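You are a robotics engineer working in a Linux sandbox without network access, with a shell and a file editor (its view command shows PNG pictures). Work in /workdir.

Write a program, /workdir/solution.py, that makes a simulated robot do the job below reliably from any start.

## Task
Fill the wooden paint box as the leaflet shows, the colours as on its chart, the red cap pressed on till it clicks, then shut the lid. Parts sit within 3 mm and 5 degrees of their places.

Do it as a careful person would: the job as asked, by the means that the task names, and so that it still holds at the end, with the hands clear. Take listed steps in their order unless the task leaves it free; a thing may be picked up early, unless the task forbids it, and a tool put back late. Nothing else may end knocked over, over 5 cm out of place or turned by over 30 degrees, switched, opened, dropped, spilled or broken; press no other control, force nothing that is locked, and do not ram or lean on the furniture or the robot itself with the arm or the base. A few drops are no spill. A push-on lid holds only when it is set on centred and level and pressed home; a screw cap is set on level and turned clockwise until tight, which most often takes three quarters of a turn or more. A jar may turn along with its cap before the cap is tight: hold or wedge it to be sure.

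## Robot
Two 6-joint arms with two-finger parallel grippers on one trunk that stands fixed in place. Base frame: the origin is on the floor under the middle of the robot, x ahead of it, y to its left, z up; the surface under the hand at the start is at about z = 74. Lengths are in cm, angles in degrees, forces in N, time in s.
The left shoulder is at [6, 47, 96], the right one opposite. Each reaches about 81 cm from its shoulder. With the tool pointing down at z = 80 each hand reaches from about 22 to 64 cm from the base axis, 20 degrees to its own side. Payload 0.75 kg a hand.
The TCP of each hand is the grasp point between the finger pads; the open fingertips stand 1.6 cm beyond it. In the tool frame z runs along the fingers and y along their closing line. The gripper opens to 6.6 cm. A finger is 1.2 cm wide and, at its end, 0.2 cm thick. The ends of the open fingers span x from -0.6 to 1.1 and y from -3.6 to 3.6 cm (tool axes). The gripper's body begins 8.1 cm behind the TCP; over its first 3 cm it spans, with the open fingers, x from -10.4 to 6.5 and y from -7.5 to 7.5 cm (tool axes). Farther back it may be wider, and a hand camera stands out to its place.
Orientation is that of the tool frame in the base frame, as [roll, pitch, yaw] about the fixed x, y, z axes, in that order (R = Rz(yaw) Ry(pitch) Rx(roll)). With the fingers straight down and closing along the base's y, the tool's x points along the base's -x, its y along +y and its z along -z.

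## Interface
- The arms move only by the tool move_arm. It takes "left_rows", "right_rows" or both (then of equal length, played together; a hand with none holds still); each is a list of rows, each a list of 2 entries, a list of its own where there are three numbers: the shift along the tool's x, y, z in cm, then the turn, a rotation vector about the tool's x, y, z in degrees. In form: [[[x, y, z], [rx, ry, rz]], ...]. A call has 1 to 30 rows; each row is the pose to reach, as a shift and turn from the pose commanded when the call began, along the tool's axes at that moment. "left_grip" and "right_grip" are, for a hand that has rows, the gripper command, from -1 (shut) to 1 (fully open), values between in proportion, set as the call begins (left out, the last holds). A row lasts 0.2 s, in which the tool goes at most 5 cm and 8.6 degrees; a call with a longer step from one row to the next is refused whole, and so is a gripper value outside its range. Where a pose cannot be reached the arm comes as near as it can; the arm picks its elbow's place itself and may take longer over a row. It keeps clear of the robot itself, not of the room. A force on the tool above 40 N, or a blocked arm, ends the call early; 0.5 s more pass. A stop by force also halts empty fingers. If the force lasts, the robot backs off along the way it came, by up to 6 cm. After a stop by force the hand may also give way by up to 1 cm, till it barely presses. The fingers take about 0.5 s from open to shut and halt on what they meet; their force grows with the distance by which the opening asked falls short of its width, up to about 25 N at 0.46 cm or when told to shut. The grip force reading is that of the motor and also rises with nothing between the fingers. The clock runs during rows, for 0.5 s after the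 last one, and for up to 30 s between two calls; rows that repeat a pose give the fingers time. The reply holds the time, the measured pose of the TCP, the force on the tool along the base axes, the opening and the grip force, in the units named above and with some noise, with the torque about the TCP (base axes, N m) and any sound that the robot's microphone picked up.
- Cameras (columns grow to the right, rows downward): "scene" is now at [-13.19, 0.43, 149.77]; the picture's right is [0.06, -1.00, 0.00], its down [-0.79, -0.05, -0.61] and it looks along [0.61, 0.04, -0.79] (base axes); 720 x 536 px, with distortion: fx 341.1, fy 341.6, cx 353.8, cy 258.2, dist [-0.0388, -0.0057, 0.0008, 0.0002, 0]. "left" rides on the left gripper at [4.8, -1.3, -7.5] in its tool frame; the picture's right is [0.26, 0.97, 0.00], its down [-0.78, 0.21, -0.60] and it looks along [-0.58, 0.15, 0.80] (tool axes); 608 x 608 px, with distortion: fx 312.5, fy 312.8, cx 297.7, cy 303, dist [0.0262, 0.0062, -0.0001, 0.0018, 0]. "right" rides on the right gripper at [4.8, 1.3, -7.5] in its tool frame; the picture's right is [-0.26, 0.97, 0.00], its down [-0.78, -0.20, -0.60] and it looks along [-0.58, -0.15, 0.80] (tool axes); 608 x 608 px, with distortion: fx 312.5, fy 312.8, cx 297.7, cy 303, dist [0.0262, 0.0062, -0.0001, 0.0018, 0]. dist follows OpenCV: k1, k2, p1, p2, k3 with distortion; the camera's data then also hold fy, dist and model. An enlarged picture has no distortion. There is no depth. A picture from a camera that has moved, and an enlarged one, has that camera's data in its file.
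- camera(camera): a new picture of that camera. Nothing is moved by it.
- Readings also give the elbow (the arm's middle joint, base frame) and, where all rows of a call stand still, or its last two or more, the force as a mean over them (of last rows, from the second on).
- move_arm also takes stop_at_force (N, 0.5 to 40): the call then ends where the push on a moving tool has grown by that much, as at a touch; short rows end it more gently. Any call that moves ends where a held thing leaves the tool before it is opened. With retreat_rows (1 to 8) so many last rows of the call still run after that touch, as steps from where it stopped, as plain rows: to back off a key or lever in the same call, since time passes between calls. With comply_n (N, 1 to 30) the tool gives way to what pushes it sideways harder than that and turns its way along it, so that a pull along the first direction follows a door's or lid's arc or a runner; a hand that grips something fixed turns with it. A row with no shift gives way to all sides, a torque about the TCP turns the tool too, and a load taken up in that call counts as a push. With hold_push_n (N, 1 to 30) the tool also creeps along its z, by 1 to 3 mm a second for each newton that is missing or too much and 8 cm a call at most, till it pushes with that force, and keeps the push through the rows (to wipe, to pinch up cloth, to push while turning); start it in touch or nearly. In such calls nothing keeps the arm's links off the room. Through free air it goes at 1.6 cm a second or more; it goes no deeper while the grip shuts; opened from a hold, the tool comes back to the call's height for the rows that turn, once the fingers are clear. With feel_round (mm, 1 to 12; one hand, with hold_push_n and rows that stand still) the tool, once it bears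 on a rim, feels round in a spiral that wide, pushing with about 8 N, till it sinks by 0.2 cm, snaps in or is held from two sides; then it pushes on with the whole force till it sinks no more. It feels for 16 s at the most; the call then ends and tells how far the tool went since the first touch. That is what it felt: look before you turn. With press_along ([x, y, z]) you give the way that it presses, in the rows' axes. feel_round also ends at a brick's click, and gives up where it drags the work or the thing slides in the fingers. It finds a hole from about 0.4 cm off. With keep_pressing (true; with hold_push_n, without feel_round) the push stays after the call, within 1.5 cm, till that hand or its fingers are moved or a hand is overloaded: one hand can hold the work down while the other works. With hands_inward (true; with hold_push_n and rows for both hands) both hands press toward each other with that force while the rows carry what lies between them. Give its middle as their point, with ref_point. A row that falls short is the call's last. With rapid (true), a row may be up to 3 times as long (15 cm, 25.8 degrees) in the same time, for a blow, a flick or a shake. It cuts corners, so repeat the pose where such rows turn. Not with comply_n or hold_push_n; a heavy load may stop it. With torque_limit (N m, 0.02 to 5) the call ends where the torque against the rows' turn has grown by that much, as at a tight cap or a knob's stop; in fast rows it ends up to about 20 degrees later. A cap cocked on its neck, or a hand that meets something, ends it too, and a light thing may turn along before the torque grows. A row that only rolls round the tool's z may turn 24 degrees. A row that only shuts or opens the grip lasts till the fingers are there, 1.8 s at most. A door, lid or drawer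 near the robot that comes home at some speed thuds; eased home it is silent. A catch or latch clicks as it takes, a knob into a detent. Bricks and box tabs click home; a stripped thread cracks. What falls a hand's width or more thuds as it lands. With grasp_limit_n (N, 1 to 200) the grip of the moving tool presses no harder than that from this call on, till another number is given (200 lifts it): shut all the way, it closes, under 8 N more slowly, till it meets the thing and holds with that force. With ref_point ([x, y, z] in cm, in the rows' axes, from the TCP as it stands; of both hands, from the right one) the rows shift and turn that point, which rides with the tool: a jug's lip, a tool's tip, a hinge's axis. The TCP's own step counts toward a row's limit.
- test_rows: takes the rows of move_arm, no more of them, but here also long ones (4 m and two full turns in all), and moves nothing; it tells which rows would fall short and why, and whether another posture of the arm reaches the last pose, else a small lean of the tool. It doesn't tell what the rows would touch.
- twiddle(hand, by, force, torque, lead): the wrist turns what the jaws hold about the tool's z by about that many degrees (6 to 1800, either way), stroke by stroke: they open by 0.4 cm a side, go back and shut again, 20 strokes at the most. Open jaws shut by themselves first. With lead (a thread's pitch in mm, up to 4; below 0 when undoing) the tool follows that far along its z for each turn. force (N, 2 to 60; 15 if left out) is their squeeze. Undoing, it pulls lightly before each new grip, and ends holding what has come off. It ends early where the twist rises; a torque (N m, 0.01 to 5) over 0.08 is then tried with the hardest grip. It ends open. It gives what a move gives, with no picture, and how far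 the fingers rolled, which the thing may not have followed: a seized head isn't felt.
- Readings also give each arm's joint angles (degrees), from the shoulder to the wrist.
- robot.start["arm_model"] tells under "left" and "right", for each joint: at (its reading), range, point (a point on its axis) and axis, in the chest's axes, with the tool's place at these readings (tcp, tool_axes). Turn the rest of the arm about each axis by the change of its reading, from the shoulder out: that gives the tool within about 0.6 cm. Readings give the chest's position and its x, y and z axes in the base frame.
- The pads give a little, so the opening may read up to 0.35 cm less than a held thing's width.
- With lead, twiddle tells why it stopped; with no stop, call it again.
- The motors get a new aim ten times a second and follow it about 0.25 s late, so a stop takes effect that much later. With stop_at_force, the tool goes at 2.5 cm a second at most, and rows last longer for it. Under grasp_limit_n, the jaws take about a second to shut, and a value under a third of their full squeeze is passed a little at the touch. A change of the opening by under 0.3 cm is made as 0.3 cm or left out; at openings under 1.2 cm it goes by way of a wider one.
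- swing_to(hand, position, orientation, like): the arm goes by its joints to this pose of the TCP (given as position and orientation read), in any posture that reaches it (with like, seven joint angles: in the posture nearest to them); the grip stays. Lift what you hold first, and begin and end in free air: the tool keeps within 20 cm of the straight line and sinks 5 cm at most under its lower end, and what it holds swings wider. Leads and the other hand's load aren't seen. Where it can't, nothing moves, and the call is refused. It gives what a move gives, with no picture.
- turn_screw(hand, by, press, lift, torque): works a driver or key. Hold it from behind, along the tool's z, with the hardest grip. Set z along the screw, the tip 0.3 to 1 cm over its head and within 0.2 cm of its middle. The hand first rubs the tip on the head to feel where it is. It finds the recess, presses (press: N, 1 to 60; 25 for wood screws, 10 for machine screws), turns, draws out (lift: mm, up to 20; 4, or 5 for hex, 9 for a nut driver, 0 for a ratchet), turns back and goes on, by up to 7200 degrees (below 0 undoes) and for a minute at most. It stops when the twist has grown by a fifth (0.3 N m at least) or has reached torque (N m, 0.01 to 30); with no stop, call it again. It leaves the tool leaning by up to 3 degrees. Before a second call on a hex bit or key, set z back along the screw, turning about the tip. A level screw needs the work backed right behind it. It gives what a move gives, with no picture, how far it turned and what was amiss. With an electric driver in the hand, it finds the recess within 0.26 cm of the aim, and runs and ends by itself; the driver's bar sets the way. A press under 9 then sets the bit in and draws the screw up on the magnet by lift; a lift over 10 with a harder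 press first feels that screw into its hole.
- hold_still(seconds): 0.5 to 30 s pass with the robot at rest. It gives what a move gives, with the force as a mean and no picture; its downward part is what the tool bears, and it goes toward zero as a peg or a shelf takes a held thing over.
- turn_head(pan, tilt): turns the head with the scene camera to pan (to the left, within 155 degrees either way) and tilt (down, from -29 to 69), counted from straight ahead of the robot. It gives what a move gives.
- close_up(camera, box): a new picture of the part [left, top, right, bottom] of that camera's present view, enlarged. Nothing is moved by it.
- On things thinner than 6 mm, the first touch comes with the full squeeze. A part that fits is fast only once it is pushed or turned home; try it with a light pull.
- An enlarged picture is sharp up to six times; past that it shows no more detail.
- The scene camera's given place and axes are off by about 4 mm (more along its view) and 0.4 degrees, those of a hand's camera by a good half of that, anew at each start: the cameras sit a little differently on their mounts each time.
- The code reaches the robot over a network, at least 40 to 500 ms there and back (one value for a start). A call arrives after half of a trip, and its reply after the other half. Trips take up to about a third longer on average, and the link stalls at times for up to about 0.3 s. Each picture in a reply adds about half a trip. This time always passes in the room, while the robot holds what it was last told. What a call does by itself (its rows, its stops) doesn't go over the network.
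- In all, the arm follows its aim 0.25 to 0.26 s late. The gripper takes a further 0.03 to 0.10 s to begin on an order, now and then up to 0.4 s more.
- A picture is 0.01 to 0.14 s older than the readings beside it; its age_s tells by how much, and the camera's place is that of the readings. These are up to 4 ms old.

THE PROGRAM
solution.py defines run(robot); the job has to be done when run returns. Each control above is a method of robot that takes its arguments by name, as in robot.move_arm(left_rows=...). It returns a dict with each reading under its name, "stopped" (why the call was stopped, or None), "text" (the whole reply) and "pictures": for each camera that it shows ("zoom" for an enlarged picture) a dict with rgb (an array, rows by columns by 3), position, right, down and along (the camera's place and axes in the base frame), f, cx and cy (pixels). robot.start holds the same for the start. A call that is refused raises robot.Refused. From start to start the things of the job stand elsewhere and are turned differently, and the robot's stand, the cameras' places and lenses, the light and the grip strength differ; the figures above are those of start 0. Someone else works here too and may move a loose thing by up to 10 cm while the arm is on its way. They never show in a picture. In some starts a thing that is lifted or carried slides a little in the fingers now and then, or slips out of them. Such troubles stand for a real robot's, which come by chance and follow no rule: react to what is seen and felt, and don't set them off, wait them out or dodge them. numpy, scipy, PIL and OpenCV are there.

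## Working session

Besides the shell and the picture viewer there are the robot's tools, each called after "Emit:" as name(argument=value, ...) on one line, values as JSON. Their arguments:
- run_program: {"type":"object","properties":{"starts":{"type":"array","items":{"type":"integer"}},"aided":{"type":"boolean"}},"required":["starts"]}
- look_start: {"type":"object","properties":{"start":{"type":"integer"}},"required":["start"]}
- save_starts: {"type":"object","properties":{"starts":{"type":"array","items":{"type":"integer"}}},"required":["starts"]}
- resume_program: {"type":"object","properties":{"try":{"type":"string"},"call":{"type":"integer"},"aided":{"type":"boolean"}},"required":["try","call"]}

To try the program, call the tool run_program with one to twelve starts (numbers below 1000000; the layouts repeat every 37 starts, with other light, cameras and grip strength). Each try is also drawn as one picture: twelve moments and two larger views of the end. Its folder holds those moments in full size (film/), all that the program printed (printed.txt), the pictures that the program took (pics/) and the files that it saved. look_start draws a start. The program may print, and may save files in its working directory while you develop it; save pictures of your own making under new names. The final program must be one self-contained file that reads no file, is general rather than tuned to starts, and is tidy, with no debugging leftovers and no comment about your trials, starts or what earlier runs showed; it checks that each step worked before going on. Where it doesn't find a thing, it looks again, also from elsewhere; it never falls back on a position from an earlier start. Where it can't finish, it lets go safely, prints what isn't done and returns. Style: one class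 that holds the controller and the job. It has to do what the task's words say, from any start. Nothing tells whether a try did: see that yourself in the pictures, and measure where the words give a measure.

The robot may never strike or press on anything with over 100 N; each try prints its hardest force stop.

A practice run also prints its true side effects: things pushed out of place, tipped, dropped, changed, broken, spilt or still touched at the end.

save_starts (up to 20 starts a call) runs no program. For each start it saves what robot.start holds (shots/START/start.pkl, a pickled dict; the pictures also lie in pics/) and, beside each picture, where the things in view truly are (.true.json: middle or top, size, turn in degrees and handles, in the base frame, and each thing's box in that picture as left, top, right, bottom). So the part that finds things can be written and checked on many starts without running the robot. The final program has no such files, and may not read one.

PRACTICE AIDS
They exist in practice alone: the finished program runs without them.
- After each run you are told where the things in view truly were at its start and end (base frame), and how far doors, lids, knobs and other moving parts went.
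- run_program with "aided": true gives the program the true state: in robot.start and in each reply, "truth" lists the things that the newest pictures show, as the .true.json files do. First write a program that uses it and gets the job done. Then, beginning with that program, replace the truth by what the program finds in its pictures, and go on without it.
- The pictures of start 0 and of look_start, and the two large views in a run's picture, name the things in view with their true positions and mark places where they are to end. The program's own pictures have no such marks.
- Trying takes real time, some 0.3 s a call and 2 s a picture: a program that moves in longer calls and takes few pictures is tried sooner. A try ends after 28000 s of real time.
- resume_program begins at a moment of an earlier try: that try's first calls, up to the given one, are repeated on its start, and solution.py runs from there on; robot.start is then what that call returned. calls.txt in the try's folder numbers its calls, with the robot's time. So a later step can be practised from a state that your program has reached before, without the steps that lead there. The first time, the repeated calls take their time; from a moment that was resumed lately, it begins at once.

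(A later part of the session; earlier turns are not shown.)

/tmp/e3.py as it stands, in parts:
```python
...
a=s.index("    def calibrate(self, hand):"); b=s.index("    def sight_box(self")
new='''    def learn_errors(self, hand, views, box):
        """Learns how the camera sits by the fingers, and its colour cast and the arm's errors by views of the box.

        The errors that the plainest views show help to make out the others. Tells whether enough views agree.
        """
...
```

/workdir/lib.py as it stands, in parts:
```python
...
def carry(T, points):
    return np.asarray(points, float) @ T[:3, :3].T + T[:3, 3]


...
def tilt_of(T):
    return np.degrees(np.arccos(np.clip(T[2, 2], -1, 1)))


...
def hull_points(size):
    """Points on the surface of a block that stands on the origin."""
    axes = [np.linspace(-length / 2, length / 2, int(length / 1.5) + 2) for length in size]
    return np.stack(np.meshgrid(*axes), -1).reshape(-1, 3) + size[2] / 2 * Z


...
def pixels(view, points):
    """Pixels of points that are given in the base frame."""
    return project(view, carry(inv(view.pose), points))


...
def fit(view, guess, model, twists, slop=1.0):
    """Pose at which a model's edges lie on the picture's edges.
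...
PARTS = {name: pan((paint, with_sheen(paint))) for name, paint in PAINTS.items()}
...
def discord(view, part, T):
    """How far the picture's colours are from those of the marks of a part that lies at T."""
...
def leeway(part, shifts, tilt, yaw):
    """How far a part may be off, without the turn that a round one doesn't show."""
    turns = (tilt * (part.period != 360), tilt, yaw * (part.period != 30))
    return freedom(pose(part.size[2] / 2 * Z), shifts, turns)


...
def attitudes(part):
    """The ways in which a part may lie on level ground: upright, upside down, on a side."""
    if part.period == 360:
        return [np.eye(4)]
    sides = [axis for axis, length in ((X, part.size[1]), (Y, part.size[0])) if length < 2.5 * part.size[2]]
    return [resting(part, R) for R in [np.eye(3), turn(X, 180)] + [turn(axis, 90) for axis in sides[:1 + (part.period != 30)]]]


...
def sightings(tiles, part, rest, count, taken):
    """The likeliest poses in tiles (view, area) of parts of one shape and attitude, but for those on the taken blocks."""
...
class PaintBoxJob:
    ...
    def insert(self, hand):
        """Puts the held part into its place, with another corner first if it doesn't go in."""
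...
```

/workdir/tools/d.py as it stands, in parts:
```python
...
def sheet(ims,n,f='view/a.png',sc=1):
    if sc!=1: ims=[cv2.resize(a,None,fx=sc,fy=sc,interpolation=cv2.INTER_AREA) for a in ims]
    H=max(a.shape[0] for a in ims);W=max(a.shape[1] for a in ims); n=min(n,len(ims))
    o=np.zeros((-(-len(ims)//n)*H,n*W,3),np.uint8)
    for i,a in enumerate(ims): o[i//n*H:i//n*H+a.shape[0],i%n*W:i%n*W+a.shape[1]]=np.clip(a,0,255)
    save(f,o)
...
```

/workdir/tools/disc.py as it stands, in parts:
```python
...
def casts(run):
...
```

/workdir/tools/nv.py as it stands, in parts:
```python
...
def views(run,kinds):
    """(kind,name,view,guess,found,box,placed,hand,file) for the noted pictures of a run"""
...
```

View /workdir/view/a.png

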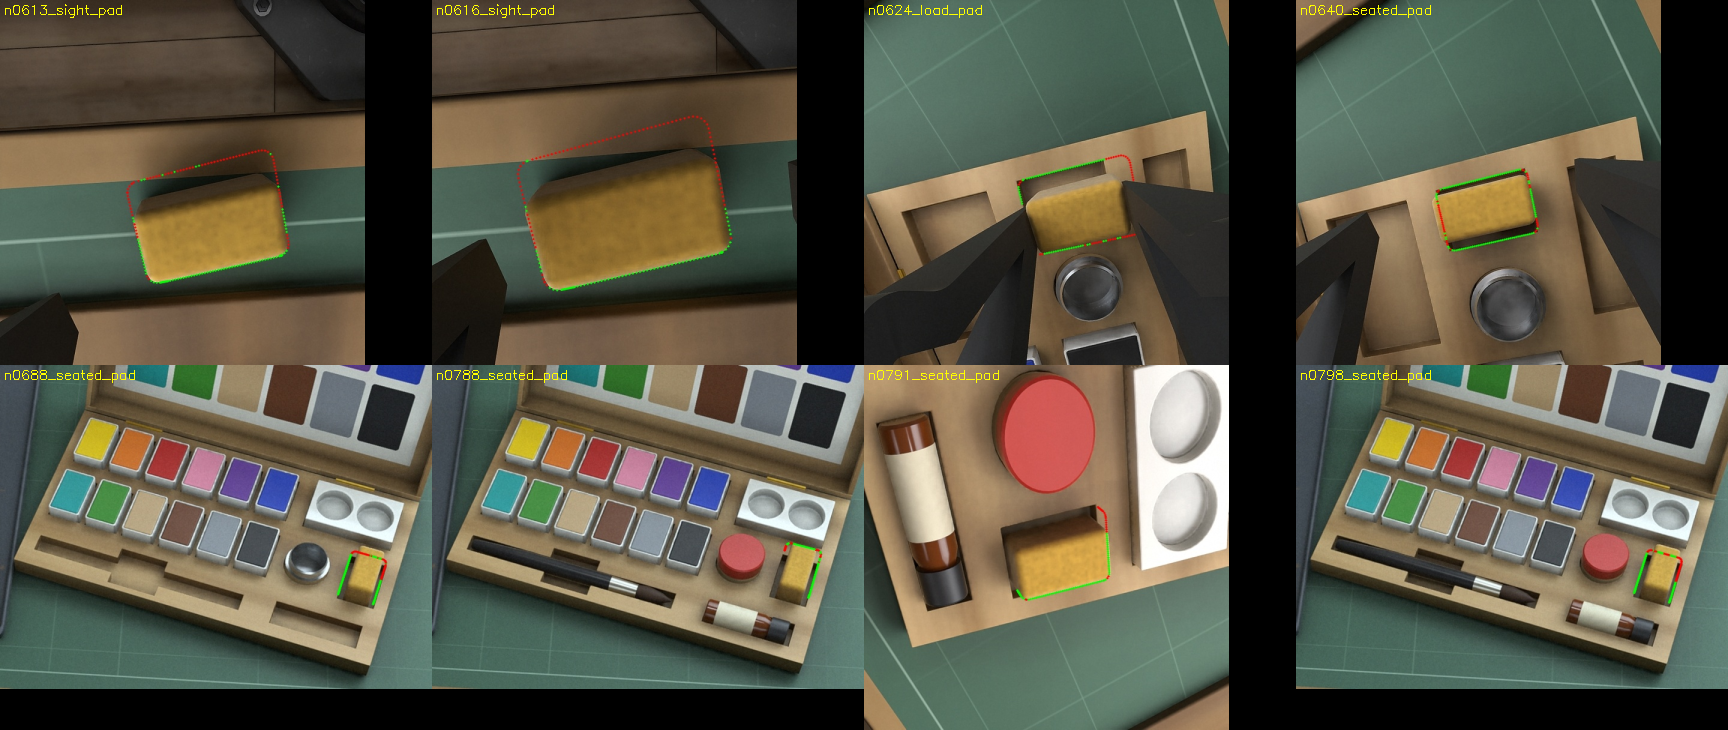

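```bash
cd /workdir; cat > /tmp/p.py <<'EOF'
import sys; sys.path.insert(0,'tools')
from nv import *
ims=[]
for run in ('042_start1022','040_start208','042_start1001','041_start1000'):
    k=0
    for kind,name,view,guess,found,box,placed,hand,f in views(run,('sight','load')):
        if name=='pad' and k<3:
            c=pixels(view,carry(found,[0,0,1])); uv=pixels(view,carry(found,hull_points((4,5,2.5)))); r=int(np.ptp(uv,axis=0).max()/2)
            im=cv2.getRectSubPix(view.image,(2*r,2*r),tuple(map(float,c))); ims.append(cv2.resize(im,(400,400),interpolation=cv2.INTER_CUBIC)*1.25); k+=1
sheet(ims,3,'view/a.png',.9)
EOF
python3 /tmp/p.py; cat tools/nv.py; ls view | head -50
```

```text
from d import *
def notes(run):
    f=open(f'runs/{run}/notes.pkl','rb'); out=[]
    while True:
        try: out.append(pickle.load(f))
        except EOFError: return out
def views(run,kinds):
    """(kind,name,view,guess,found,box,placed,hand,file) for the noted pictures of a run"""
    pics={}
    for f in glob.glob(f'runs/{run}/pics/*.json'):
        d=json.load(open(f)); pics.setdefault((round(d['f'],1),round(d['cx'],1),round(d['cy'],1)),[]).append((f[:-5],d))
    for kind,name,v,guess,found,box,placed,op in notes(run):
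        if kind not in kinds: continue
        c=pics.get((round(v['focal'][0],1),round(v['centre'][0],1),round(v['centre'][1],1)))
        if not c: continue
        hand='scene'
        if 'tool' in v: hand='left' if (inv(v['tool'])@v['pose'])[1,3]<0 else 'right'
        f=min(c,key=lambda x:norm(np.array(x[1]['position'])-v['pose'][:3,3]))[0]
        view=V(f); vars(view).update(v)
        if hand!='scene': view.hidden=mask_of(view,finger_shapes(v['tool'],op[hand]))
        yield kind,name,view,guess,found,box,placed,hand,f
a.png
b.png
s33.png
s8.png
s9.png
sheet0.png
sheet1.png
sheet2.png
sheet3.png
sheet4.png
```

View /workdir/view/a.png

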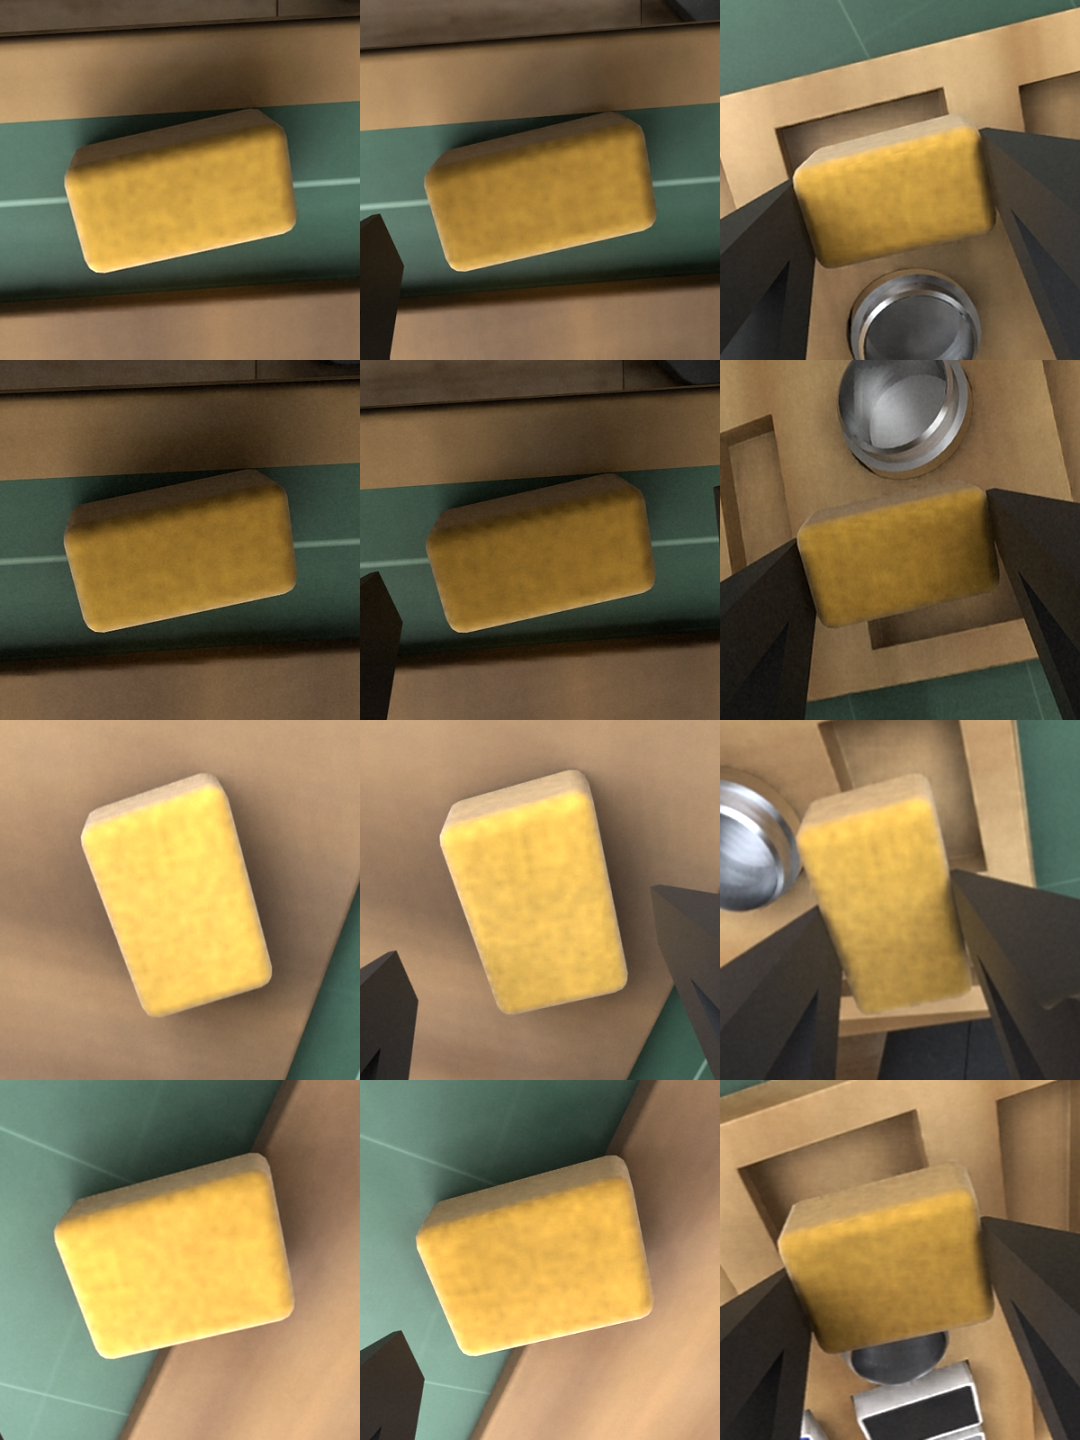

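```bash
cd /workdir; cat > tools/riv.py <<'EOF'
from nv import *
from disc import casts
from multiprocessing import Pool
np.set_printoptions(precision=2,suppress=True,linewidth=200)
def one(run):
    rows=[]
    try: c=casts(run)
    except Exception: return rows
    for kind,name,view,guess,found,box,placed,hand,f in views(run,('sight',)):
        part=PARTS[name]; view.cast=c[hand]
        if part.period==360: continue
        own=fit(view,found,part.edges,leeway(part,.02,.3,.3))
        if own.met>.72 and name!='pad': continue
        x,y=carry(found,part.size[2]/2*Z)[:2]; t=time.time(); out=[]
        for rest in attitudes(part):
            seen=sightings([(view,(x-1.5,x+1.5,y-1.5,y+1.5))],part,rest,1,[])[0]
            r=fit(view,seen.pose,part.edges,leeway(part,.3,3,2))
            out.append('%.2f/%.2f'%(r.met,discord(view,part,r.pose)))
        print(run,name,f[-12:],'own %.2f/%.2f tilt %2.0f |'%(own.met,discord(view,part,found),tilt_of(found)),*out,'t %.1f'%(time.time()-t),flush=True)
if __name__=='__main__':
    cv2.setNumThreads(1)
    runs=[r for r in sorted(os.listdir('runs')) if r[:3] in sys.argv[1:]]
    with Pool(2) as p: p.map(one,runs,1)
EOF
timeout 560 python3 tools/riv.py 040 041 042 | sort -k2,2 -s
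```

```text
040_start1017 beige ics/379_zoom own 0.69/0.05 tilt  2 | 0.67/0.06 0.81/0.26 0.67/0.35 0.47/0.35 t 4.2
040_start1035 beige ics/497_zoom own 0.66/0.06 tilt  0 | 0.75/0.06 0.75/0.23 0.69/0.23 0.57/0.24 t 4.3
041_start1017 beige ics/364_zoom own 0.66/0.06 tilt  2 | 0.65/0.06 0.80/0.25 0.68/0.34 0.69/0.34 t 4.0
042_start1002 beige ics/395_zoom own 0.64/0.04 tilt  2 | 0.65/0.04 0.82/0.25 0.39/0.25 0.64/0.34 t 4.2
040_start1014 black ics/535_zoom own 0.66/0.05 tilt  0 | 0.66/0.05 0.35/0.33 0.23/0.33 0.38/0.43 t 3.7
040_start1014 black ics/538_zoom own 0.69/0.05 tilt  0 | 0.69/0.05 0.32/0.28 0.49/0.44 0.60/0.40 t 3.8
040_start1008 black ics/645_zoom own 0.69/0.10 tilt  0 | 0.69/0.10 0.89/0.47 0.76/0.46 0.49/0.44 t 3.4
040_start1008 black ics/648_zoom own 0.67/0.12 tilt  1 | 0.67/0.12 0.47/0.36 0.38/0.40 0.55/0.50 t 4.4
040_start1008 black ics/671_zoom own 0.61/0.09 tilt  0 | 0.64/0.10 0.38/0.41 0.72/0.35 0.31/0.48 t 4.0
040_start1008 black ics/674_zoom own 0.63/0.09 tilt  0 | 0.64/0.10 0.50/0.39 0.55/0.31 0.48/0.50 t 4.0
040_start1016 black ics/520_zoom own 0.68/0.08 tilt  1 | 0.68/0.08 0.35/0.29 0.57/0.50 0.42/0.33 t 3.5
040_start1016 black ics/523_zoom own 0.63/0.06 tilt  1 | 0.63/0.06 0.35/0.38 0.27/0.46 0.41/0.09 t 3.7
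040_start208 black ics/567_zoom own 0.55/0.04 tilt  0 | 0.66/0.04 0.65/0.40 0.76/0.40 0.74/0.41 t 3.7
040_start1035 black ics/630_zoom own 0.64/0.05 tilt  1 | 0.59/0.05 0.86/0.43 0.84/0.44 0.67/0.45 t 4.2
040_start1035 black ics/633_zoom own 0.63/0.08 tilt  1 | 0.63/0.08 0.87/0.46 0.77/0.44 0.58/0.46 t 3.9
040_start1035 black ics/657_zoom own 0.61/0.09 tilt  0 | 0.73/0.08 0.42/0.27 0.27/0.39 0.62/0.36 t 4.0
041_start1003 black ics/517_zoom own 0.64/0.03 tilt  0 | 0.61/0.03 0.42/0.41 0.27/0.28 0.58/0.41 t 4.2
041_start1005 black ics/516_zoom own 0.64/0.09 tilt  1 | 0.62/0.09 0.83/0.33 0.32/0.15 0.65/0.48 t 4.2
042_start1001 black ics/460_zoom own 0.69/0.04 tilt  0 | 0.68/0.04 0.81/0.36 0.58/0.36 0.65/0.35 t 4.4
041_start1035 black ics/632_zoom own 0.64/0.05 tilt  1 | 0.58/0.05 0.88/0.43 0.84/0.45 0.65/0.44 t 4.4
041_start1035 black ics/635_zoom own 0.63/0.05 tilt  2 | 0.67/0.05 0.85/0.43 0.76/0.42 0.63/0.43 t 4.3
041_start1035 black ics/657_zoom own 0.70/0.08 tilt  0 | 0.70/0.08 0.54/0.39 0.23/0.45 0.70/0.45 t 4.1
042_start1004 black ics/536_zoom own 0.62/0.04 tilt  2 | 0.51/0.04 0.66/0.39 0.80/0.38 0.69/0.36 t 2.6
042_start1004 black ics/539_zoom own 0.53/0.02 tilt  1 | 0.51/0.02 0.79/0.35 0.49/0.33 0.68/0.33 t 3.2
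042_start1006 black ics/517_zoom own 0.70/0.02 tilt  0 | 0.70/0.02 0.80/0.40 0.41/0.42 0.61/0.40 t 3.7
042_start1007 black ics/502_zoom own 0.68/0.09 tilt  1 | 0.67/0.09 0.72/0.48 0.73/0.46 0.68/0.47 t 4.3
040_start1014 blue ics/304_zoom own 0.68/0.09 tilt  0 | 0.68/0.09 0.37/0.47 0.72/0.60 0.59/0.52 t 3.7
040_start1008 blue ics/392_zoom own 0.62/0.14 tilt  0 | 0.64/0.14 0.43/0.51 0.20/0.60 0.37/0.60 t 4.1
040_start1016 blue ics/299_zoom own 0.71/0.09 tilt  1 | 0.79/0.09 0.81/0.45 0.34/0.43 0.31/0.43 t 3.6
040_start1016 blue ics/302_zoom own 0.58/0.11 tilt  2 | 0.59/0.11 0.83/0.43 0.35/0.44 0.62/0.30 t 3.8
040_start1035 blue ics/362_zoom own 0.68/0.09 tilt  1 | 0.69/0.09 0.26/0.42 0.44/0.26 0.32/0.19 t 3.8
040_start1035 blue ics/365_zoom own 0.64/0.06 tilt  1 | 0.60/0.06 0.78/0.42 0.47/0.37 0.42/0.20 t 3.6
040_start1035 blue ics/389_zoom own 0.70/0.12 tilt  0 | 0.63/0.11 0.19/0.36 0.41/0.40 0.43/0.60 t 4.0
040_start208 blue ics/321_zoom own 0.72/0.15 tilt  0 | 0.69/0.14 0.47/0.50 0.30/0.60 0.50/0.60 t 4.1
041_start1000 blue ics/302_zoom own 0.66/0.12 tilt  1 | 0.72/0.13 0.58/0.48 0.43/0.31 0.69/0.14 t 3.9
041_start1000 blue ics/305_zoom own 0.61/0.13 tilt  1 | 0.62/0.13 0.54/0.49 0.20/0.60 0.50/0.60 t 4.8
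041_start1005 blue ics/279_zoom own 0.70/0.11 tilt  1 | 0.70/0.11 0.88/0.60 0.43/0.49 0.72/0.60 t 4.0
041_start1035 blue ics/364_zoom own 0.67/0.09 tilt  1 | 0.67/0.09 0.64/0.41 0.30/0.25 0.29/0.26 t 3.8
042_start1001 blue ics/260_zoom own 0.67/0.04 tilt  0 | 0.67/0.04 0.85/0.60 0.77/0.60 0.35/0.60 t 4.3
041_start1035 blue ics/367_zoom own 0.72/0.06 tilt  0 | 0.59/0.06 0.80/0.42 0.48/0.37 0.36/0.19 t 4.4
042_start1001 blue ics/264_zoom own 0.71/0.02 tilt  0 | 0.70/0.02 0.88/0.60 0.30/0.33 0.58/0.60 t 4.1
041_start1035 blue ics/390_zoom own 0.71/0.10 tilt  0 | 0.60/0.10 0.56/0.46 0.76/0.60 0.25/0.60 t 3.7
042_start1002 blue ics/280_zoom own 0.66/0.10 tilt  0 | 0.66/0.10 0.84/0.60 0.21/0.40 0.62/0.60 t 4.2
042_start1004 blue ics/298_zoom own 0.71/0.16 tilt  0 | 0.64/0.16 0.48/0.47 0.65/0.28 0.64/0.36 t 4.3
042_start1004 blue ics/301_zoom own 0.66/0.15 tilt  0 | 0.74/0.15 0.19/0.24 0.40/0.25 0.63/0.42 t 4.0
042_start1006 blue ics/280_zoom own 0.63/0.03 tilt  0 | 0.62/0.03 0.92/0.60 0.66/0.60 0.42/0.60 t 3.5
042_start1006 blue ics/284_zoom own 0.64/0.04 tilt  0 | 0.62/0.04 0.61/0.60 0.74/0.60 0.41/0.60 t 3.5
042_start1007 blue ics/295_zoom own 0.67/0.11 tilt  1 | 0.67/0.11 0.62/0.60 0.69/0.60 0.62/0.60 t 3.7
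042_start1010 blue ics/162_zoom own 0.70/0.04 tilt  1 | 0.70/0.04 0.29/0.04 0.72/0.60 0.55/0.60 t 4.0
042_start1010 blue ics/305_zoom own 0.64/0.06 tilt  1 | 0.64/0.06 0.83/0.41 0.47/0.48 0.29/0.31 t 4.2
042_start1010 blue ics/325_zoom own 0.66/0.13 tilt  1 | 0.71/0.15 0.62/0.49 0.61/0.31 0.72/0.60 t 4.5
042_start1010 blue ics/328_zoom own 0.62/0.14 tilt  1 | 0.67/0.14 0.56/0.49 0.25/0.60 0.49/0.60 t 3.9
040_start1017 brown ics/425_zoom own 0.61/0.03 tilt  1 | 0.61/0.03 0.75/0.47 0.37/0.23 0.59/0.43 t 3.8
040_start1035 brown ics/551_zoom own 0.60/0.05 tilt  0 | 0.67/0.06 0.49/0.30 0.42/0.33 0.30/0.37 t 4.0
040_start208 brown ics/464_zoom own 0.67/0.04 tilt  1 | 0.67/0.04 0.28/0.37 0.25/0.18 0.59/0.56 t 4.1
041_start1000 brown ics/424_zoom own 0.70/0.02 tilt  0 | 0.70/0.02 0.37/0.28 0.72/0.58 0.68/0.58 t 4.0
041_start1017 brown ics/416_zoom own 0.61/0.04 tilt  1 | 0.61/0.04 0.76/0.45 0.34/0.23 0.54/0.44 t 4.5
041_start1005 brown ics/452_zoom own 0.68/0.08 tilt  1 | 0.67/0.08 0.61/0.47 0.42/0.37 0.58/0.45 t 4.2
042_start1001 brown ics/401_zoom own 0.66/0.03 tilt  0 | 0.66/0.03 0.63/0.49 0.32/0.23 0.59/0.47 t 4.1
041_start1035 brown ics/529_zoom own 0.70/0.08 tilt  1 | 0.73/0.08 0.43/0.41 0.62/0.28 0.41/0.55 t 4.2
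041_start1035 brown ics/551_zoom own 0.56/0.06 tilt  0 | 0.67/0.05 0.48/0.46 0.51/0.45 0.43/0.37 t 4.2
042_start1002 brown ics/441_zoom own 0.66/0.06 tilt  1 | 0.66/0.06 0.85/0.36 0.31/0.36 0.33/0.36 t 4.2
042_start1004 brown ics/470_zoom own 0.62/0.06 tilt  1 | 0.62/0.06 0.93/0.54 0.08/0.27 0.54/0.13 t 4.0
042_start1004 brown ics/473_zoom own 0.62/0.07 tilt  0 | 0.62/0.08 0.88/0.55 0.45/0.31 0.56/0.52 t 4.0
042_start1006 brown ics/414_zoom own 0.69/0.06 tilt  0 | 0.69/0.06 0.48/0.49 0.12/0.58 0.78/0.14 t 3.8
042_start1006 brown ics/417_zoom own 0.65/0.06 tilt  0 | 0.69/0.06 0.60/0.47 0.49/0.34 0.35/0.08 t 3.6
042_start1009 brown ics/461_zoom own 0.72/0.04 tilt  0 | 0.72/0.04 0.47/0.39 0.58/0.48 0.61/0.47 t 4.2
040_start1014 cap ics/650_zoom own 0.66/0.09 tilt 24 | 0.65/0.11 0.49/0.12 t 1.4
040_start1017 cap ics/642_zoom own 0.60/0.10 tilt 19 | 0.58/0.11 0.46/0.10 t 1.3
040_start1017 cap ics/645_zoom own 0.64/0.08 tilt 19 | 0.64/0.09 0.49/0.06 t 1.4
040_start1017 cap ics/648_zoom own 0.60/0.08 tilt 19 | 0.62/0.09 0.49/0.07 t 1.4
040_start1017 cap ics/688_zoom own 0.61/0.10 tilt 20 | 0.55/0.11 0.42/0.11 t 1.6
040_start1017 cap ics/691_zoom own 0.59/0.09 tilt 20 | 0.57/0.10 0.49/0.08 t 1.3
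040_start1017 cap ics/694_zoom own 0.59/0.10 tilt 20 | 0.57/0.11 0.47/0.09 t 1.2
040_start1017 cap ics/734_zoom own 0.61/0.06 tilt  6 | 0.56/0.05 0.96/0.05 t 1.1
040_start1017 cap ics/737_zoom own 0.45/0.10 tilt  5 | 0.41/0.11 0.89/0.13 t 1.3
040_start1016 dish ics/617_zoom own 0.70/0.07 tilt  3 | 0.70/0.07 0.78/0.07 0.66/0.11 t 2.9
040_start1014 green ics/391_zoom own 0.10/0.39 tilt  0 | 0.20/0.47 0.20/0.29 0.13/0.25 0.13/0.33 t 4.0
040_start1014 green ics/397_zoom own 0.70/0.08 tilt  1 | 0.70/0.08 0.64/0.60 0.33/0.23 0.71/0.60 t 3.9
040_start1014 green ics/401_zoom own 0.66/0.11 tilt  1 | 0.65/0.11 0.79/0.41 0.32/0.33 0.31/0.27 t 4.7
040_start1008 green ics/461_zoom own 0.68/0.06 tilt  1 | 0.68/0.06 0.45/0.52 0.60/0.60 0.40/0.60 t 3.8
040_start1008 green ics/464_zoom own 0.67/0.11 tilt  1 | 0.69/0.12 0.58/0.60 0.72/0.60 0.60/0.60 t 4.0
040_start1016 green ics/373_zoom own 0.68/0.10 tilt  1 | 0.69/0.10 0.76/0.41 0.42/0.39 0.62/0.60 t 4.1
040_start1016 green ics/376_zoom own 0.72/0.11 tilt  1 | 0.73/0.11 0.26/0.32 0.37/0.18 0.29/0.60 t 4.4
040_start1035 green ics/445_zoom own 0.67/0.07 tilt  0 | 0.66/0.07 0.85/0.60 0.78/0.58 0.34/0.57 t 3.7
040_start1035 green ics/448_zoom own 0.66/0.08 tilt  1 | 0.65/0.08 0.81/0.60 0.48/0.59 0.66/0.57 t 3.8
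040_start208 green ics/382_zoom own 0.69/0.08 tilt  1 | 0.69/0.08 0.42/0.37 0.47/0.43 0.42/0.39 t 4.3
041_start1003 green ics/332_zoom own 0.08/0.38 tilt  0 | 0.12/0.37 0.22/0.25 0.12/0.22 0.19/0.21 t 4.2
041_start1003 green ics/339_zoom own 0.71/0.06 tilt  0 | 0.71/0.06 0.83/0.60 0.71/0.60 0.21/0.43 t 4.3
041_start1000 green ics/362_zoom own 0.70/0.03 tilt  1 | 0.70/0.03 0.75/0.60 0.39/0.60 0.28/0.29 t 4.5
041_start1003 green ics/342_zoom own 0.72/0.12 tilt  0 | 0.75/0.12 0.65/0.60 0.54/0.30 0.28/0.60 t 4.5
041_start1000 green ics/365_zoom own 0.68/0.06 tilt  1 | 0.68/0.06 0.70/0.60 0.75/0.60 0.43/0.60 t 3.8
041_start1005 green ics/341_zoom own 0.67/0.15 tilt  1 | 0.65/0.15 0.80/0.41 0.40/0.51 0.45/0.60 t 4.0
041_start1035 green ics/445_zoom own 0.67/0.08 tilt  0 | 0.67/0.08 0.86/0.60 0.78/0.58 0.45/0.44 t 3.5
042_start1001 green ics/348_zoom own 0.67/0.10 tilt  1 | 0.68/0.10 0.26/0.32 0.38/0.49 0.26/0.60 t 4.5
041_start1035 green ics/448_zoom own 0.66/0.09 tilt  1 | 0.64/0.09 0.62/0.60 0.78/0.57 0.67/0.57 t 4.0
042_start1004 green ics/370_zoom own 0.68/0.07 tilt  0 | 0.69/0.07 0.91/0.60 0.49/0.60 0.31/0.29 t 4.4
042_start1004 green ics/373_zoom own 0.69/0.09 tilt  1 | 0.68/0.09 0.71/0.60 0.69/0.60 0.69/0.60 t 4.1
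042_start1006 green ics/337_zoom own 0.70/0.07 tilt  1 | 0.70/0.07 0.81/0.60 0.72/0.60 0.64/0.60 t 3.6
042_start1006 green ics/340_zoom own 0.68/0.10 tilt  1 | 0.68/0.10 0.82/0.41 0.29/0.48 0.32/0.60 t 3.8
042_start1009 green ics/365_zoom own 0.70/0.10 tilt  1 | 0.69/0.10 0.83/0.60 0.35/0.48 0.54/0.58 t 4.4
042_start1009 green ics/368_zoom own 0.67/0.13 tilt  1 | 0.68/0.13 0.71/0.41 0.37/0.48 0.23/0.38 t 4.3
042_start1010 green ics/392_zoom own 0.71/0.05 tilt  1 | 0.71/0.05 0.75/0.60 0.76/0.60 0.65/0.60 t 3.5
040_start1008 grey ics/620_zoom own 0.66/0.09 tilt  0 | 0.67/0.09 0.77/0.24 0.62/0.25 0.38/0.26 t 3.8
040_start1016 grey ics/469_zoom own 0.71/0.08 tilt  0 | 0.72/0.08 0.80/0.26 0.75/0.27 0.64/0.25 t 3.7
040_start1035 grey ics/603_zoom own 0.62/0.11 tilt  0 | 0.70/0.11 0.73/0.23 0.37/0.22 0.41/0.22 t 4.1
042_start1001 grey ics/431_zoom own 0.69/0.06 tilt  0 | 0.69/0.06 0.82/0.25 0.82/0.25 0.57/0.25 t 4.2
041_start1035 grey ics/603_zoom own 0.61/0.11 tilt  0 | 0.68/0.11 0.75/0.22 0.48/0.21 0.54/0.23 t 4.5
042_start1004 grey ics/504_zoom own 0.68/0.01 tilt  0 | 0.68/0.01 0.81/0.10 0.74/0.10 0.61/0.06 t 3.8
042_start1006 grey ics/465_zoom own 0.71/0.03 tilt  0 | 0.71/0.03 0.90/0.17 0.67/0.17 0.63/0.17 t 3.8
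042_start1009 grey ics/516_zoom own 0.70/0.03 tilt  1 | 0.70/0.03 0.81/0.13 0.42/0.15 0.54/0.18 t 4.7
040_start1014 orange ics/157_zoom own 0.67/0.09 tilt  1 | 0.68/0.09 0.47/0.30 0.41/0.49 0.31/0.60 t 3.4
040_start1008 orange ics/155_zoom own 0.67/0.09 tilt  1 | 0.67/0.09 0.44/0.60 0.60/0.60 0.42/0.33 t 3.5
041_start1003 orange ics/154_zoom own 0.68/0.09 tilt  1 | 0.68/0.09 0.50/0.31 0.37/0.49 0.31/0.60 t 3.6
041_start1005 orange ics/158_zoom own 0.68/0.16 tilt  1 | 0.68/0.16 0.46/0.34 0.45/0.51 0.28/0.60 t 4.1
042_start1001 orange ics/145_zoom own 0.63/0.14 tilt  2 | 0.64/0.14 0.51/0.35 0.36/0.35 0.40/0.46 t 4.8
042_start1006 orange ics/167_zoom own 0.66/0.13 tilt  1 | 0.67/0.13 0.81/0.45 0.29/0.28 0.65/0.60 t 4.1
042_start1009 orange ics/186_zoom own 0.71/0.11 tilt  1 | 0.71/0.11 0.35/0.44 0.65/0.60 0.63/0.60 t 3.9
042_start1009 orange ics/189_zoom own 0.64/0.13 tilt  1 | 0.64/0.13 0.44/0.50 0.40/0.53 0.60/0.60 t 4.2
042_start1010 orange ics/165_zoom own 0.66/0.10 tilt  2 | 0.66/0.10 0.55/0.40 0.53/0.60 0.41/0.40 t 3.9
040_start1014 pad ics/594_zoom own 0.96/0.07 tilt  1 | 0.96/0.07 0.95/0.07 0.54/0.07 0.69/0.09 t 2.6
040_start1014 pad ics/597_zoom own 0.93/0.11 tilt  1 | 0.93/0.11 0.94/0.11 0.46/0.09 0.68/0.09 t 2.8
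040_start1008 pad ics/751_zoom own 0.98/0.08 tilt  1 | 0.98/0.08 0.98/0.08 0.40/0.08 0.68/0.08 t 2.6
040_start1008 pad ics/754_zoom own 0.98/0.10 tilt  1 | 0.98/0.10 0.98/0.10 0.36/0.10 0.61/0.09 t 2.9
040_start1017 pad ics/546_zoom own 0.98/0.07 tilt  1 | 0.97/0.07 0.98/0.08 0.69/0.08 0.64/0.09 t 2.9
040_start1017 pad ics/549_zoom own 0.97/0.11 tilt  1 | 0.97/0.11 0.99/0.11 0.74/0.10 0.50/0.10 t 3.0
040_start1016 pad ics/583_zoom own 0.99/0.07 tilt  0 | 1.00/0.07 0.99/0.08 0.66/0.11 0.81/0.08 t 2.5
040_start1016 pad ics/586_zoom own 0.99/0.07 tilt  0 | 0.99/0.07 0.98/0.07 0.66/0.08 0.77/0.07 t 2.8
040_start208 pad ics/628_zoom own 0.56/0.14 tilt 19 | 0.35/0.12 0.45/0.12 0.58/0.12 1.00/0.14 t 3.1
040_start208 pad ics/631_zoom own 0.49/0.17 tilt 16 | 0.54/0.15 0.53/0.16 0.65/0.16 0.99/0.17 t 3.5
040_start1035 pad ics/713_zoom own 0.95/0.07 tilt  0 | 0.97/0.07 0.97/0.06 0.47/0.07 0.71/0.06 t 2.4
040_start1035 pad ics/716_zoom own 0.95/0.08 tilt  1 | 0.95/0.08 0.94/0.08 0.39/0.09 0.63/0.05 t 2.8
041_start1003 pad ics/587_zoom own 1.00/0.07 tilt 18 | 1.00/0.07 1.00/0.07 0.66/0.07 0.56/0.12 t 3.4
041_start1000 pad ics/545_zoom own 0.99/0.08 tilt 17 | 1.00/0.09 0.99/0.08 0.55/0.08 0.79/0.13 t 3.4
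041_start1003 pad ics/590_zoom own 0.99/0.10 tilt 18 | 0.99/0.10 1.00/0.10 0.63/0.11 0.51/0.12 t 3.4
041_start1000 pad ics/548_zoom own 0.96/0.09 tilt 17 | 0.96/0.09 0.96/0.09 0.31/0.17 0.75/0.11 t 3.3
041_start1017 pad ics/556_zoom own 0.99/0.09 tilt  1 | 0.99/0.09 0.99/0.09 0.72/0.09 0.64/0.09 t 2.8
041_start1017 pad ics/559_zoom own 0.98/0.12 tilt  1 | 0.98/0.12 0.98/0.12 0.72/0.13 0.53/0.35 t 3.0
041_start1005 pad ics/580_zoom own 1.00/0.10 tilt  1 | 1.00/0.11 0.99/0.10 0.62/0.11 0.82/0.11 t 2.6
041_start1005 pad ics/583_zoom own 1.00/0.11 tilt  1 | 1.00/0.11 0.99/0.11 0.75/0.12 0.78/0.12 t 3.1
042_start1001 pad ics/516_zoom own 0.97/0.05 tilt  1 | 0.98/0.05 0.97/0.05 0.67/0.03 0.79/0.04 t 2.6
042_start1001 pad ics/519_zoom own 0.98/0.06 tilt  1 | 0.98/0.06 0.98/0.06 0.68/0.05 0.73/0.05 t 3.1
041_start1035 pad ics/707_zoom own 0.96/0.09 tilt  1 | 0.97/0.09 0.96/0.08 0.58/0.09 0.66/0.08 t 2.6
041_start1035 pad ics/710_zoom own 0.94/0.08 tilt  1 | 0.95/0.08 0.95/0.08 0.43/0.09 0.60/0.05 t 2.6
042_start1002 pad ics/564_zoom own 0.97/0.08 tilt  1 | 0.98/0.08 0.51/0.08 0.58/0.08 0.67/0.12 t 3.0
042_start1002 pad ics/567_zoom own 0.98/0.12 tilt  0 | 0.99/0.12 0.99/0.12 0.25/0.11 0.58/0.11 t 2.8
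042_start1004 pad ics/611_zoom own 0.99/0.08 tilt  1 | 0.98/0.08 0.98/0.08 0.57/0.09 0.72/0.11 t 3.0
042_start1004 pad ics/614_zoom own 0.92/0.09 tilt  1 | 0.91/0.09 0.93/0.10 0.43/0.09 0.67/0.10 t 2.8
042_start1006 pad ics/573_zoom own 0.99/0.08 tilt  1 | 0.98/0.08 0.99/0.08 0.35/0.08 0.70/0.10 t 2.8
042_start1006 pad ics/576_zoom own 0.95/0.09 tilt  1 | 0.96/0.09 0.96/0.09 0.76/0.09 0.41/0.07 t 3.0
042_start1007 pad ics/566_zoom own 0.71/0.06 tilt  4 | 0.80/0.06 0.78/0.06 0.68/0.06 0.74/0.06 t 3.1
042_start1007 pad ics/569_zoom own 0.85/0.11 tilt  3 | 0.93/0.11 0.94/0.11 0.65/0.11 0.79/0.11 t 3.2
042_start1009 pad ics/633_zoom own 0.94/0.06 tilt  1 | 0.95/0.06 0.95/0.06 0.67/0.06 0.88/0.06 t 3.0
042_start1009 pad ics/636_zoom own 0.94/0.07 tilt  1 | 0.94/0.07 0.94/0.07 0.67/0.07 0.81/0.07 t 2.6
040_start1014 pink ics/240_zoom own 0.69/0.06 tilt  1 | 0.69/0.06 0.71/0.37 0.54/0.36 0.61/0.37 t 3.8
040_start1016 pink ics/234_zoom own 0.69/0.05 tilt  0 | 0.69/0.05 0.78/0.40 0.69/0.39 0.66/0.40 t 4.3
040_start208 pink ics/237_zoom own 0.67/0.10 tilt  0 | 0.67/0.10 0.71/0.43 0.58/0.43 0.61/0.45 t 4.0
041_start1003 pink ics/215_zoom own 0.72/0.06 tilt  1 | 0.67/0.06 0.82/0.37 0.70/0.38 0.61/0.38 t 4.2
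041_start1005 pink ics/217_zoom own 0.69/0.10 tilt  0 | 0.69/0.10 0.88/0.42 0.40/0.39 0.52/0.40 t 3.5
042_start1002 pink ics/217_zoom own 0.66/0.06 tilt  1 | 0.66/0.06 0.75/0.36 0.20/0.34 0.53/0.36 t 4.7
042_start1007 pink ics/230_zoom own 0.69/0.08 tilt  0 | 0.69/0.08 0.75/0.33 0.54/0.34 0.51/0.34 t 3.8
040_start1017 pot ics/913_zoom own 0.40/0.60 tilt  0 | 0.40/0.60 0.79/0.60 0.15/0.07 t 3.2
040_start1017 pot ics/923_zoom own 0.21/0.24 tilt 83 | 0.17/0.23 0.21/0.12 0.26/0.15 t 3.4
040_start1017 pot ics/949_zoom own 0.23/0.24 tilt 98 | 0.20/0.23 0.20/0.12 0.28/0.13 t 2.9
040_start1017 pot ics/962_zoom own 0.21/0.28 tilt 88 | 0.26/0.32 0.20/0.10 0.25/0.09 t 3.9
040_start1017 pot ics/982_zoom own 0.47/0.11 tilt 89 | 0.15/0.35 0.19/0.03 0.49/0.04 t 3.5
040_start1017 pot ics/993_zoom own 0.19/0.26 tilt 90 | 0.17/0.31 0.20/0.18 0.24/0.11 t 3.6
040_start1017 pot cs/1070_zoom own 0.37/0.17 tilt 97 | 0.08/0.21 0.23/0.06 0.18/0.06 t 3.0
042_start1001 pot ics/486_zoom own 0.72/0.07 tilt 22 | 0.49/0.06 0.65/0.06 0.21/0.10 t 3.4
042_start1001 pot ics/489_zoom own 0.70/0.08 tilt 21 | 0.36/0.05 0.39/0.07 0.25/0.09 t 3.4
042_start1002 pot ics/533_zoom own 0.72/0.05 tilt  0 | 0.47/0.05 0.23/0.08 0.32/0.08 t 3.9
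042_start1002 pot ics/536_zoom own 0.70/0.05 tilt  0 | 0.37/0.06 0.41/0.07 0.30/0.08 t 3.7
040_start1008 purple ics/315_zoom own 0.59/0.07 tilt  1 | 0.58/0.07 0.52/0.23 0.25/0.30 0.40/0.16 t 4.0
040_start1008 purple ics/337_zoom own 0.68/0.15 tilt  0 | 0.68/0.15 0.34/0.36 0.51/0.58 0.59/0.58 t 3.8
040_start1017 purple ics/242_zoom own 0.68/0.07 tilt  0 | 0.68/0.06 0.86/0.51 0.83/0.49 0.56/0.48 t 4.1
040_start1035 purple ics/305_zoom own 0.63/0.08 tilt  0 | 0.63/0.08 0.75/0.53 0.66/0.51 0.64/0.50 t 3.9
040_start1035 purple ics/308_zoom own 0.62/0.07 tilt  0 | 0.62/0.07 0.57/0.51 0.69/0.49 0.38/0.31 t 4.4
040_start1035 purple ics/334_zoom own 0.67/0.16 tilt  0 | 0.68/0.16 0.51/0.46 0.51/0.60 0.38/0.31 t 4.1
040_start208 purple ics/267_zoom own 0.68/0.09 tilt  0 | 0.68/0.09 0.74/0.52 0.61/0.51 0.55/0.52 t 3.9
041_start1000 purple ics/244_zoom own 0.69/0.06 tilt  0 | 0.69/0.06 0.82/0.56 0.51/0.56 0.49/0.59 t 3.2
041_start1000 purple ics/248_zoom own 0.72/0.07 tilt  0 | 0.72/0.07 0.73/0.57 0.53/0.57 0.33/0.48 t 3.5
041_start1017 purple ics/235_zoom own 0.68/0.08 tilt  0 | 0.68/0.08 0.60/0.50 0.76/0.49 0.68/0.49 t 3.7
041_start1035 purple ics/309_zoom own 0.63/0.06 tilt  0 | 0.63/0.06 0.49/0.39 0.39/0.32 0.34/0.49 t 4.3
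041_start1035 purple ics/312_zoom own 0.62/0.06 tilt  0 | 0.63/0.06 0.57/0.51 0.82/0.49 0.65/0.49 t 4.1
041_start1035 purple ics/336_zoom own 0.69/0.16 tilt  0 | 0.69/0.16 0.50/0.47 0.83/0.60 0.67/0.60 t 4.0
042_start1002 purple ics/249_zoom own 0.69/0.12 tilt  1 | 0.68/0.12 0.81/0.42 0.35/0.44 0.39/0.58 t 3.7
042_start1004 purple ics/249_zoom own 0.60/0.09 tilt  0 | 0.60/0.09 0.76/0.39 0.30/0.42 0.75/0.21 t 3.9
042_start1010 purple ics/269_zoom own 0.67/0.05 tilt  0 | 0.66/0.05 0.66/0.54 0.47/0.54 0.36/0.51 t 3.8
042_start1010 purple ics/272_zoom own 0.69/0.06 tilt  0 | 0.69/0.06 0.71/0.54 0.54/0.55 0.60/0.54 t 4.3
040_start1014 red ics/197_zoom own 0.68/0.16 tilt  2 | 0.68/0.16 0.29/0.39 0.28/0.21 0.20/0.34 t 3.6
040_start1008 red ics/208_zoom own 0.69/0.10 tilt  1 | 0.68/0.10 0.74/0.60 0.37/0.60 0.22/0.33 t 3.6
040_start1008 red ics/211_zoom own 0.69/0.11 tilt  1 | 0.69/0.11 0.62/0.60 0.76/0.60 0.59/0.60 t 4.3
040_start1008 red ics/234_zoom own 0.68/0.11 tilt  0 | 0.69/0.11 0.44/0.48 0.67/0.60 0.63/0.60 t 3.8
040_start1016 red ics/199_zoom own 0.64/0.07 tilt  0 | 0.64/0.07 0.35/0.44 0.77/0.60 0.35/0.60 t 4.0
040_start1016 red ics/202_zoom own 0.66/0.08 tilt  0 | 0.68/0.07 0.81/0.60 0.62/0.35 0.44/0.60 t 3.8
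040_start1017 red ics/176_zoom own 0.66/0.14 tilt  1 | 0.64/0.14 0.29/0.30 0.42/0.48 0.73/0.60 t 4.2
040_start1035 red ics/221_zoom own 0.68/0.10 tilt  0 | 0.69/0.10 0.34/0.41 0.28/0.52 0.69/0.60 t 3.9
040_start208 red ics/211_zoom own 0.72/0.10 tilt  2 | 0.72/0.10 0.26/0.41 0.38/0.26 0.65/0.60 t 4.4
041_start1000 red ics/176_zoom own 0.65/0.07 tilt  0 | 0.65/0.07 0.83/0.60 0.11/0.28 0.33/0.60 t 3.8
041_start1000 red ics/180_zoom own 0.64/0.03 tilt  0 | 0.63/0.03 0.51/0.43 0.25/0.60 0.59/0.60 t 3.7
041_start1017 red ics/175_zoom own 0.68/0.15 tilt  1 | 0.67/0.15 0.31/0.31 0.41/0.49 0.31/0.60 t 4.1
041_start1005 red ics/189_zoom own 0.72/0.18 tilt  1 | 0.69/0.18 0.38/0.32 0.75/0.60 0.31/0.60 t 4.3
041_start1035 red ics/200_zoom own 0.72/0.11 tilt  1 | 0.84/0.11 0.76/0.60 0.63/0.27 0.41/0.60 t 3.9
041_start1035 red ics/227_zoom own 0.68/0.11 tilt  0 | 0.68/0.11 0.62/0.47 0.60/0.60 0.25/0.60 t 4.1
042_start1001 red ics/174_zoom own 0.67/0.02 tilt  0 | 0.68/0.02 0.37/0.28 0.36/0.60 0.36/0.60 t 4.2
042_start1001 red ics/177_zoom own 0.69/0.07 tilt  1 | 0.71/0.07 0.46/0.29 0.67/0.60 0.28/0.60 t 3.6
042_start1002 red ics/186_zoom own 0.69/0.12 tilt  1 | 0.70/0.12 0.88/0.60 0.44/0.42 0.30/0.60 t 3.9
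042_start1002 red ics/190_zoom own 0.65/0.17 tilt  1 | 0.66/0.17 0.68/0.42 0.41/0.54 0.46/0.26 t 4.1
042_start1004 red ics/181_zoom own 0.62/0.04 tilt  0 | 0.63/0.05 0.61/0.60 0.34/0.53 0.36/0.60 t 4.5
042_start1004 red ics/184_zoom own 0.62/0.08 tilt  0 | 0.62/0.08 0.58/0.60 0.34/0.30 0.49/0.60 t 3.6
042_start1006 red ics/194_zoom own 0.63/0.09 tilt  1 | 0.62/0.09 0.86/0.60 0.34/0.23 0.33/0.60 t 3.7
042_start1006 red ics/197_zoom own 0.62/0.06 tilt  0 | 0.62/0.06 0.50/0.60 0.41/0.60 0.35/0.60 t 3.8
042_start1007 red ics/193_zoom own 0.71/0.14 tilt  1 | 0.71/0.14 0.32/0.34 0.79/0.60 0.24/0.60 t 3.4
042_start1007 red ics/196_zoom own 0.72/0.16 tilt  2 | 0.70/0.16 0.28/0.33 0.49/0.53 0.33/0.60 t 3.8
042_start1009 red ics/215_zoom own 0.62/0.07 tilt  0 | 0.62/0.07 0.84/0.60 0.30/0.29 0.34/0.60 t 3.8
042_start1009 red ics/218_zoom own 0.62/0.07 tilt  0 | 0.62/0.07 0.61/0.60 0.19/0.30 0.37/0.60 t 3.8
042_start1010 red ics/194_zoom own 0.64/0.05 tilt  0 | 0.64/0.05 0.78/0.60 0.19/0.34 0.35/0.60 t 3.6
042_start1010 red ics/197_zoom own 0.66/0.05 tilt  0 | 0.65/0.06 0.83/0.60 0.49/0.35 0.60/0.60 t 3.9
040_start1014 teal ics/366_zoom own 0.65/0.05 tilt  1 | 0.64/0.05 0.86/0.43 0.38/0.44 0.34/0.44 t 3.9
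040_start1008 teal ics/431_zoom own 0.68/0.08 tilt  1 | 0.68/0.08 0.86/0.60 0.71/0.60 0.60/0.60 t 3.8
040_start1008 teal ics/434_zoom own 0.68/0.10 tilt  1 | 0.68/0.10 0.81/0.60 0.40/0.60 0.42/0.60 t 4.3
040_start1016 teal ics/340_zoom own 0.71/0.11 tilt  1 | 0.72/0.11 0.54/0.13 0.39/0.52 0.61/0.60 t 4.0
040_start1016 teal ics/343_zoom own 0.67/0.12 tilt  1 | 0.68/0.12 0.41/0.13 0.35/0.38 0.56/0.39 t 4.2
040_start1035 teal ics/416_zoom own 0.65/0.04 tilt  0 | 0.66/0.04 0.44/0.44 0.23/0.32 0.68/0.60 t 4.4
040_start1035 teal ics/419_zoom own 0.66/0.05 tilt  0 | 0.66/0.05 0.78/0.60 0.30/0.33 0.57/0.60 t 3.9
041_start1000 teal ics/336_zoom own 0.69/0.10 tilt  1 | 0.68/0.10 0.45/0.27 0.40/0.47 0.29/0.60 t 4.1
041_start1005 teal ics/310_zoom own 0.68/0.07 tilt  1 | 0.67/0.07 0.86/0.40 0.43/0.44 0.61/0.51 t 4.6
042_start1001 teal ics/290_zoom own 0.70/0.08 tilt  1 | 0.70/0.08 0.26/0.30 0.77/0.60 0.73/0.60 t 3.8
041_start1035 teal ics/419_zoom own 0.65/0.05 tilt  0 | 0.63/0.05 0.83/0.60 0.04/0.33 0.17/0.59 t 4.2
042_start1001 teal ics/293_zoom own 0.67/0.11 tilt  2 | 0.66/0.11 0.28/0.30 0.50/0.53 0.29/0.60 t 4.1
042_start1002 teal ics/310_zoom own 0.69/0.07 tilt  1 | 0.70/0.07 0.79/0.44 0.43/0.48 0.29/0.48 t 4.7
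042_start1004 teal ics/327_zoom own 0.64/0.07 tilt  1 | 0.64/0.07 0.16/0.26 0.74/0.60 0.31/0.60 t 3.8
042_start1004 teal ics/330_zoom own 0.68/0.10 tilt  1 | 0.66/0.10 0.35/0.26 0.43/0.46 0.39/0.60 t 3.9
042_start1007 teal ics/326_zoom own 0.68/0.05 tilt  1 | 0.68/0.05 0.86/0.45 0.39/0.45 0.53/0.55 t 3.7
042_start1010 teal ics/365_zoom own 0.63/0.05 tilt  1 | 0.65/0.05 0.92/0.58 0.65/0.60 0.60/0.58 t 3.4
```

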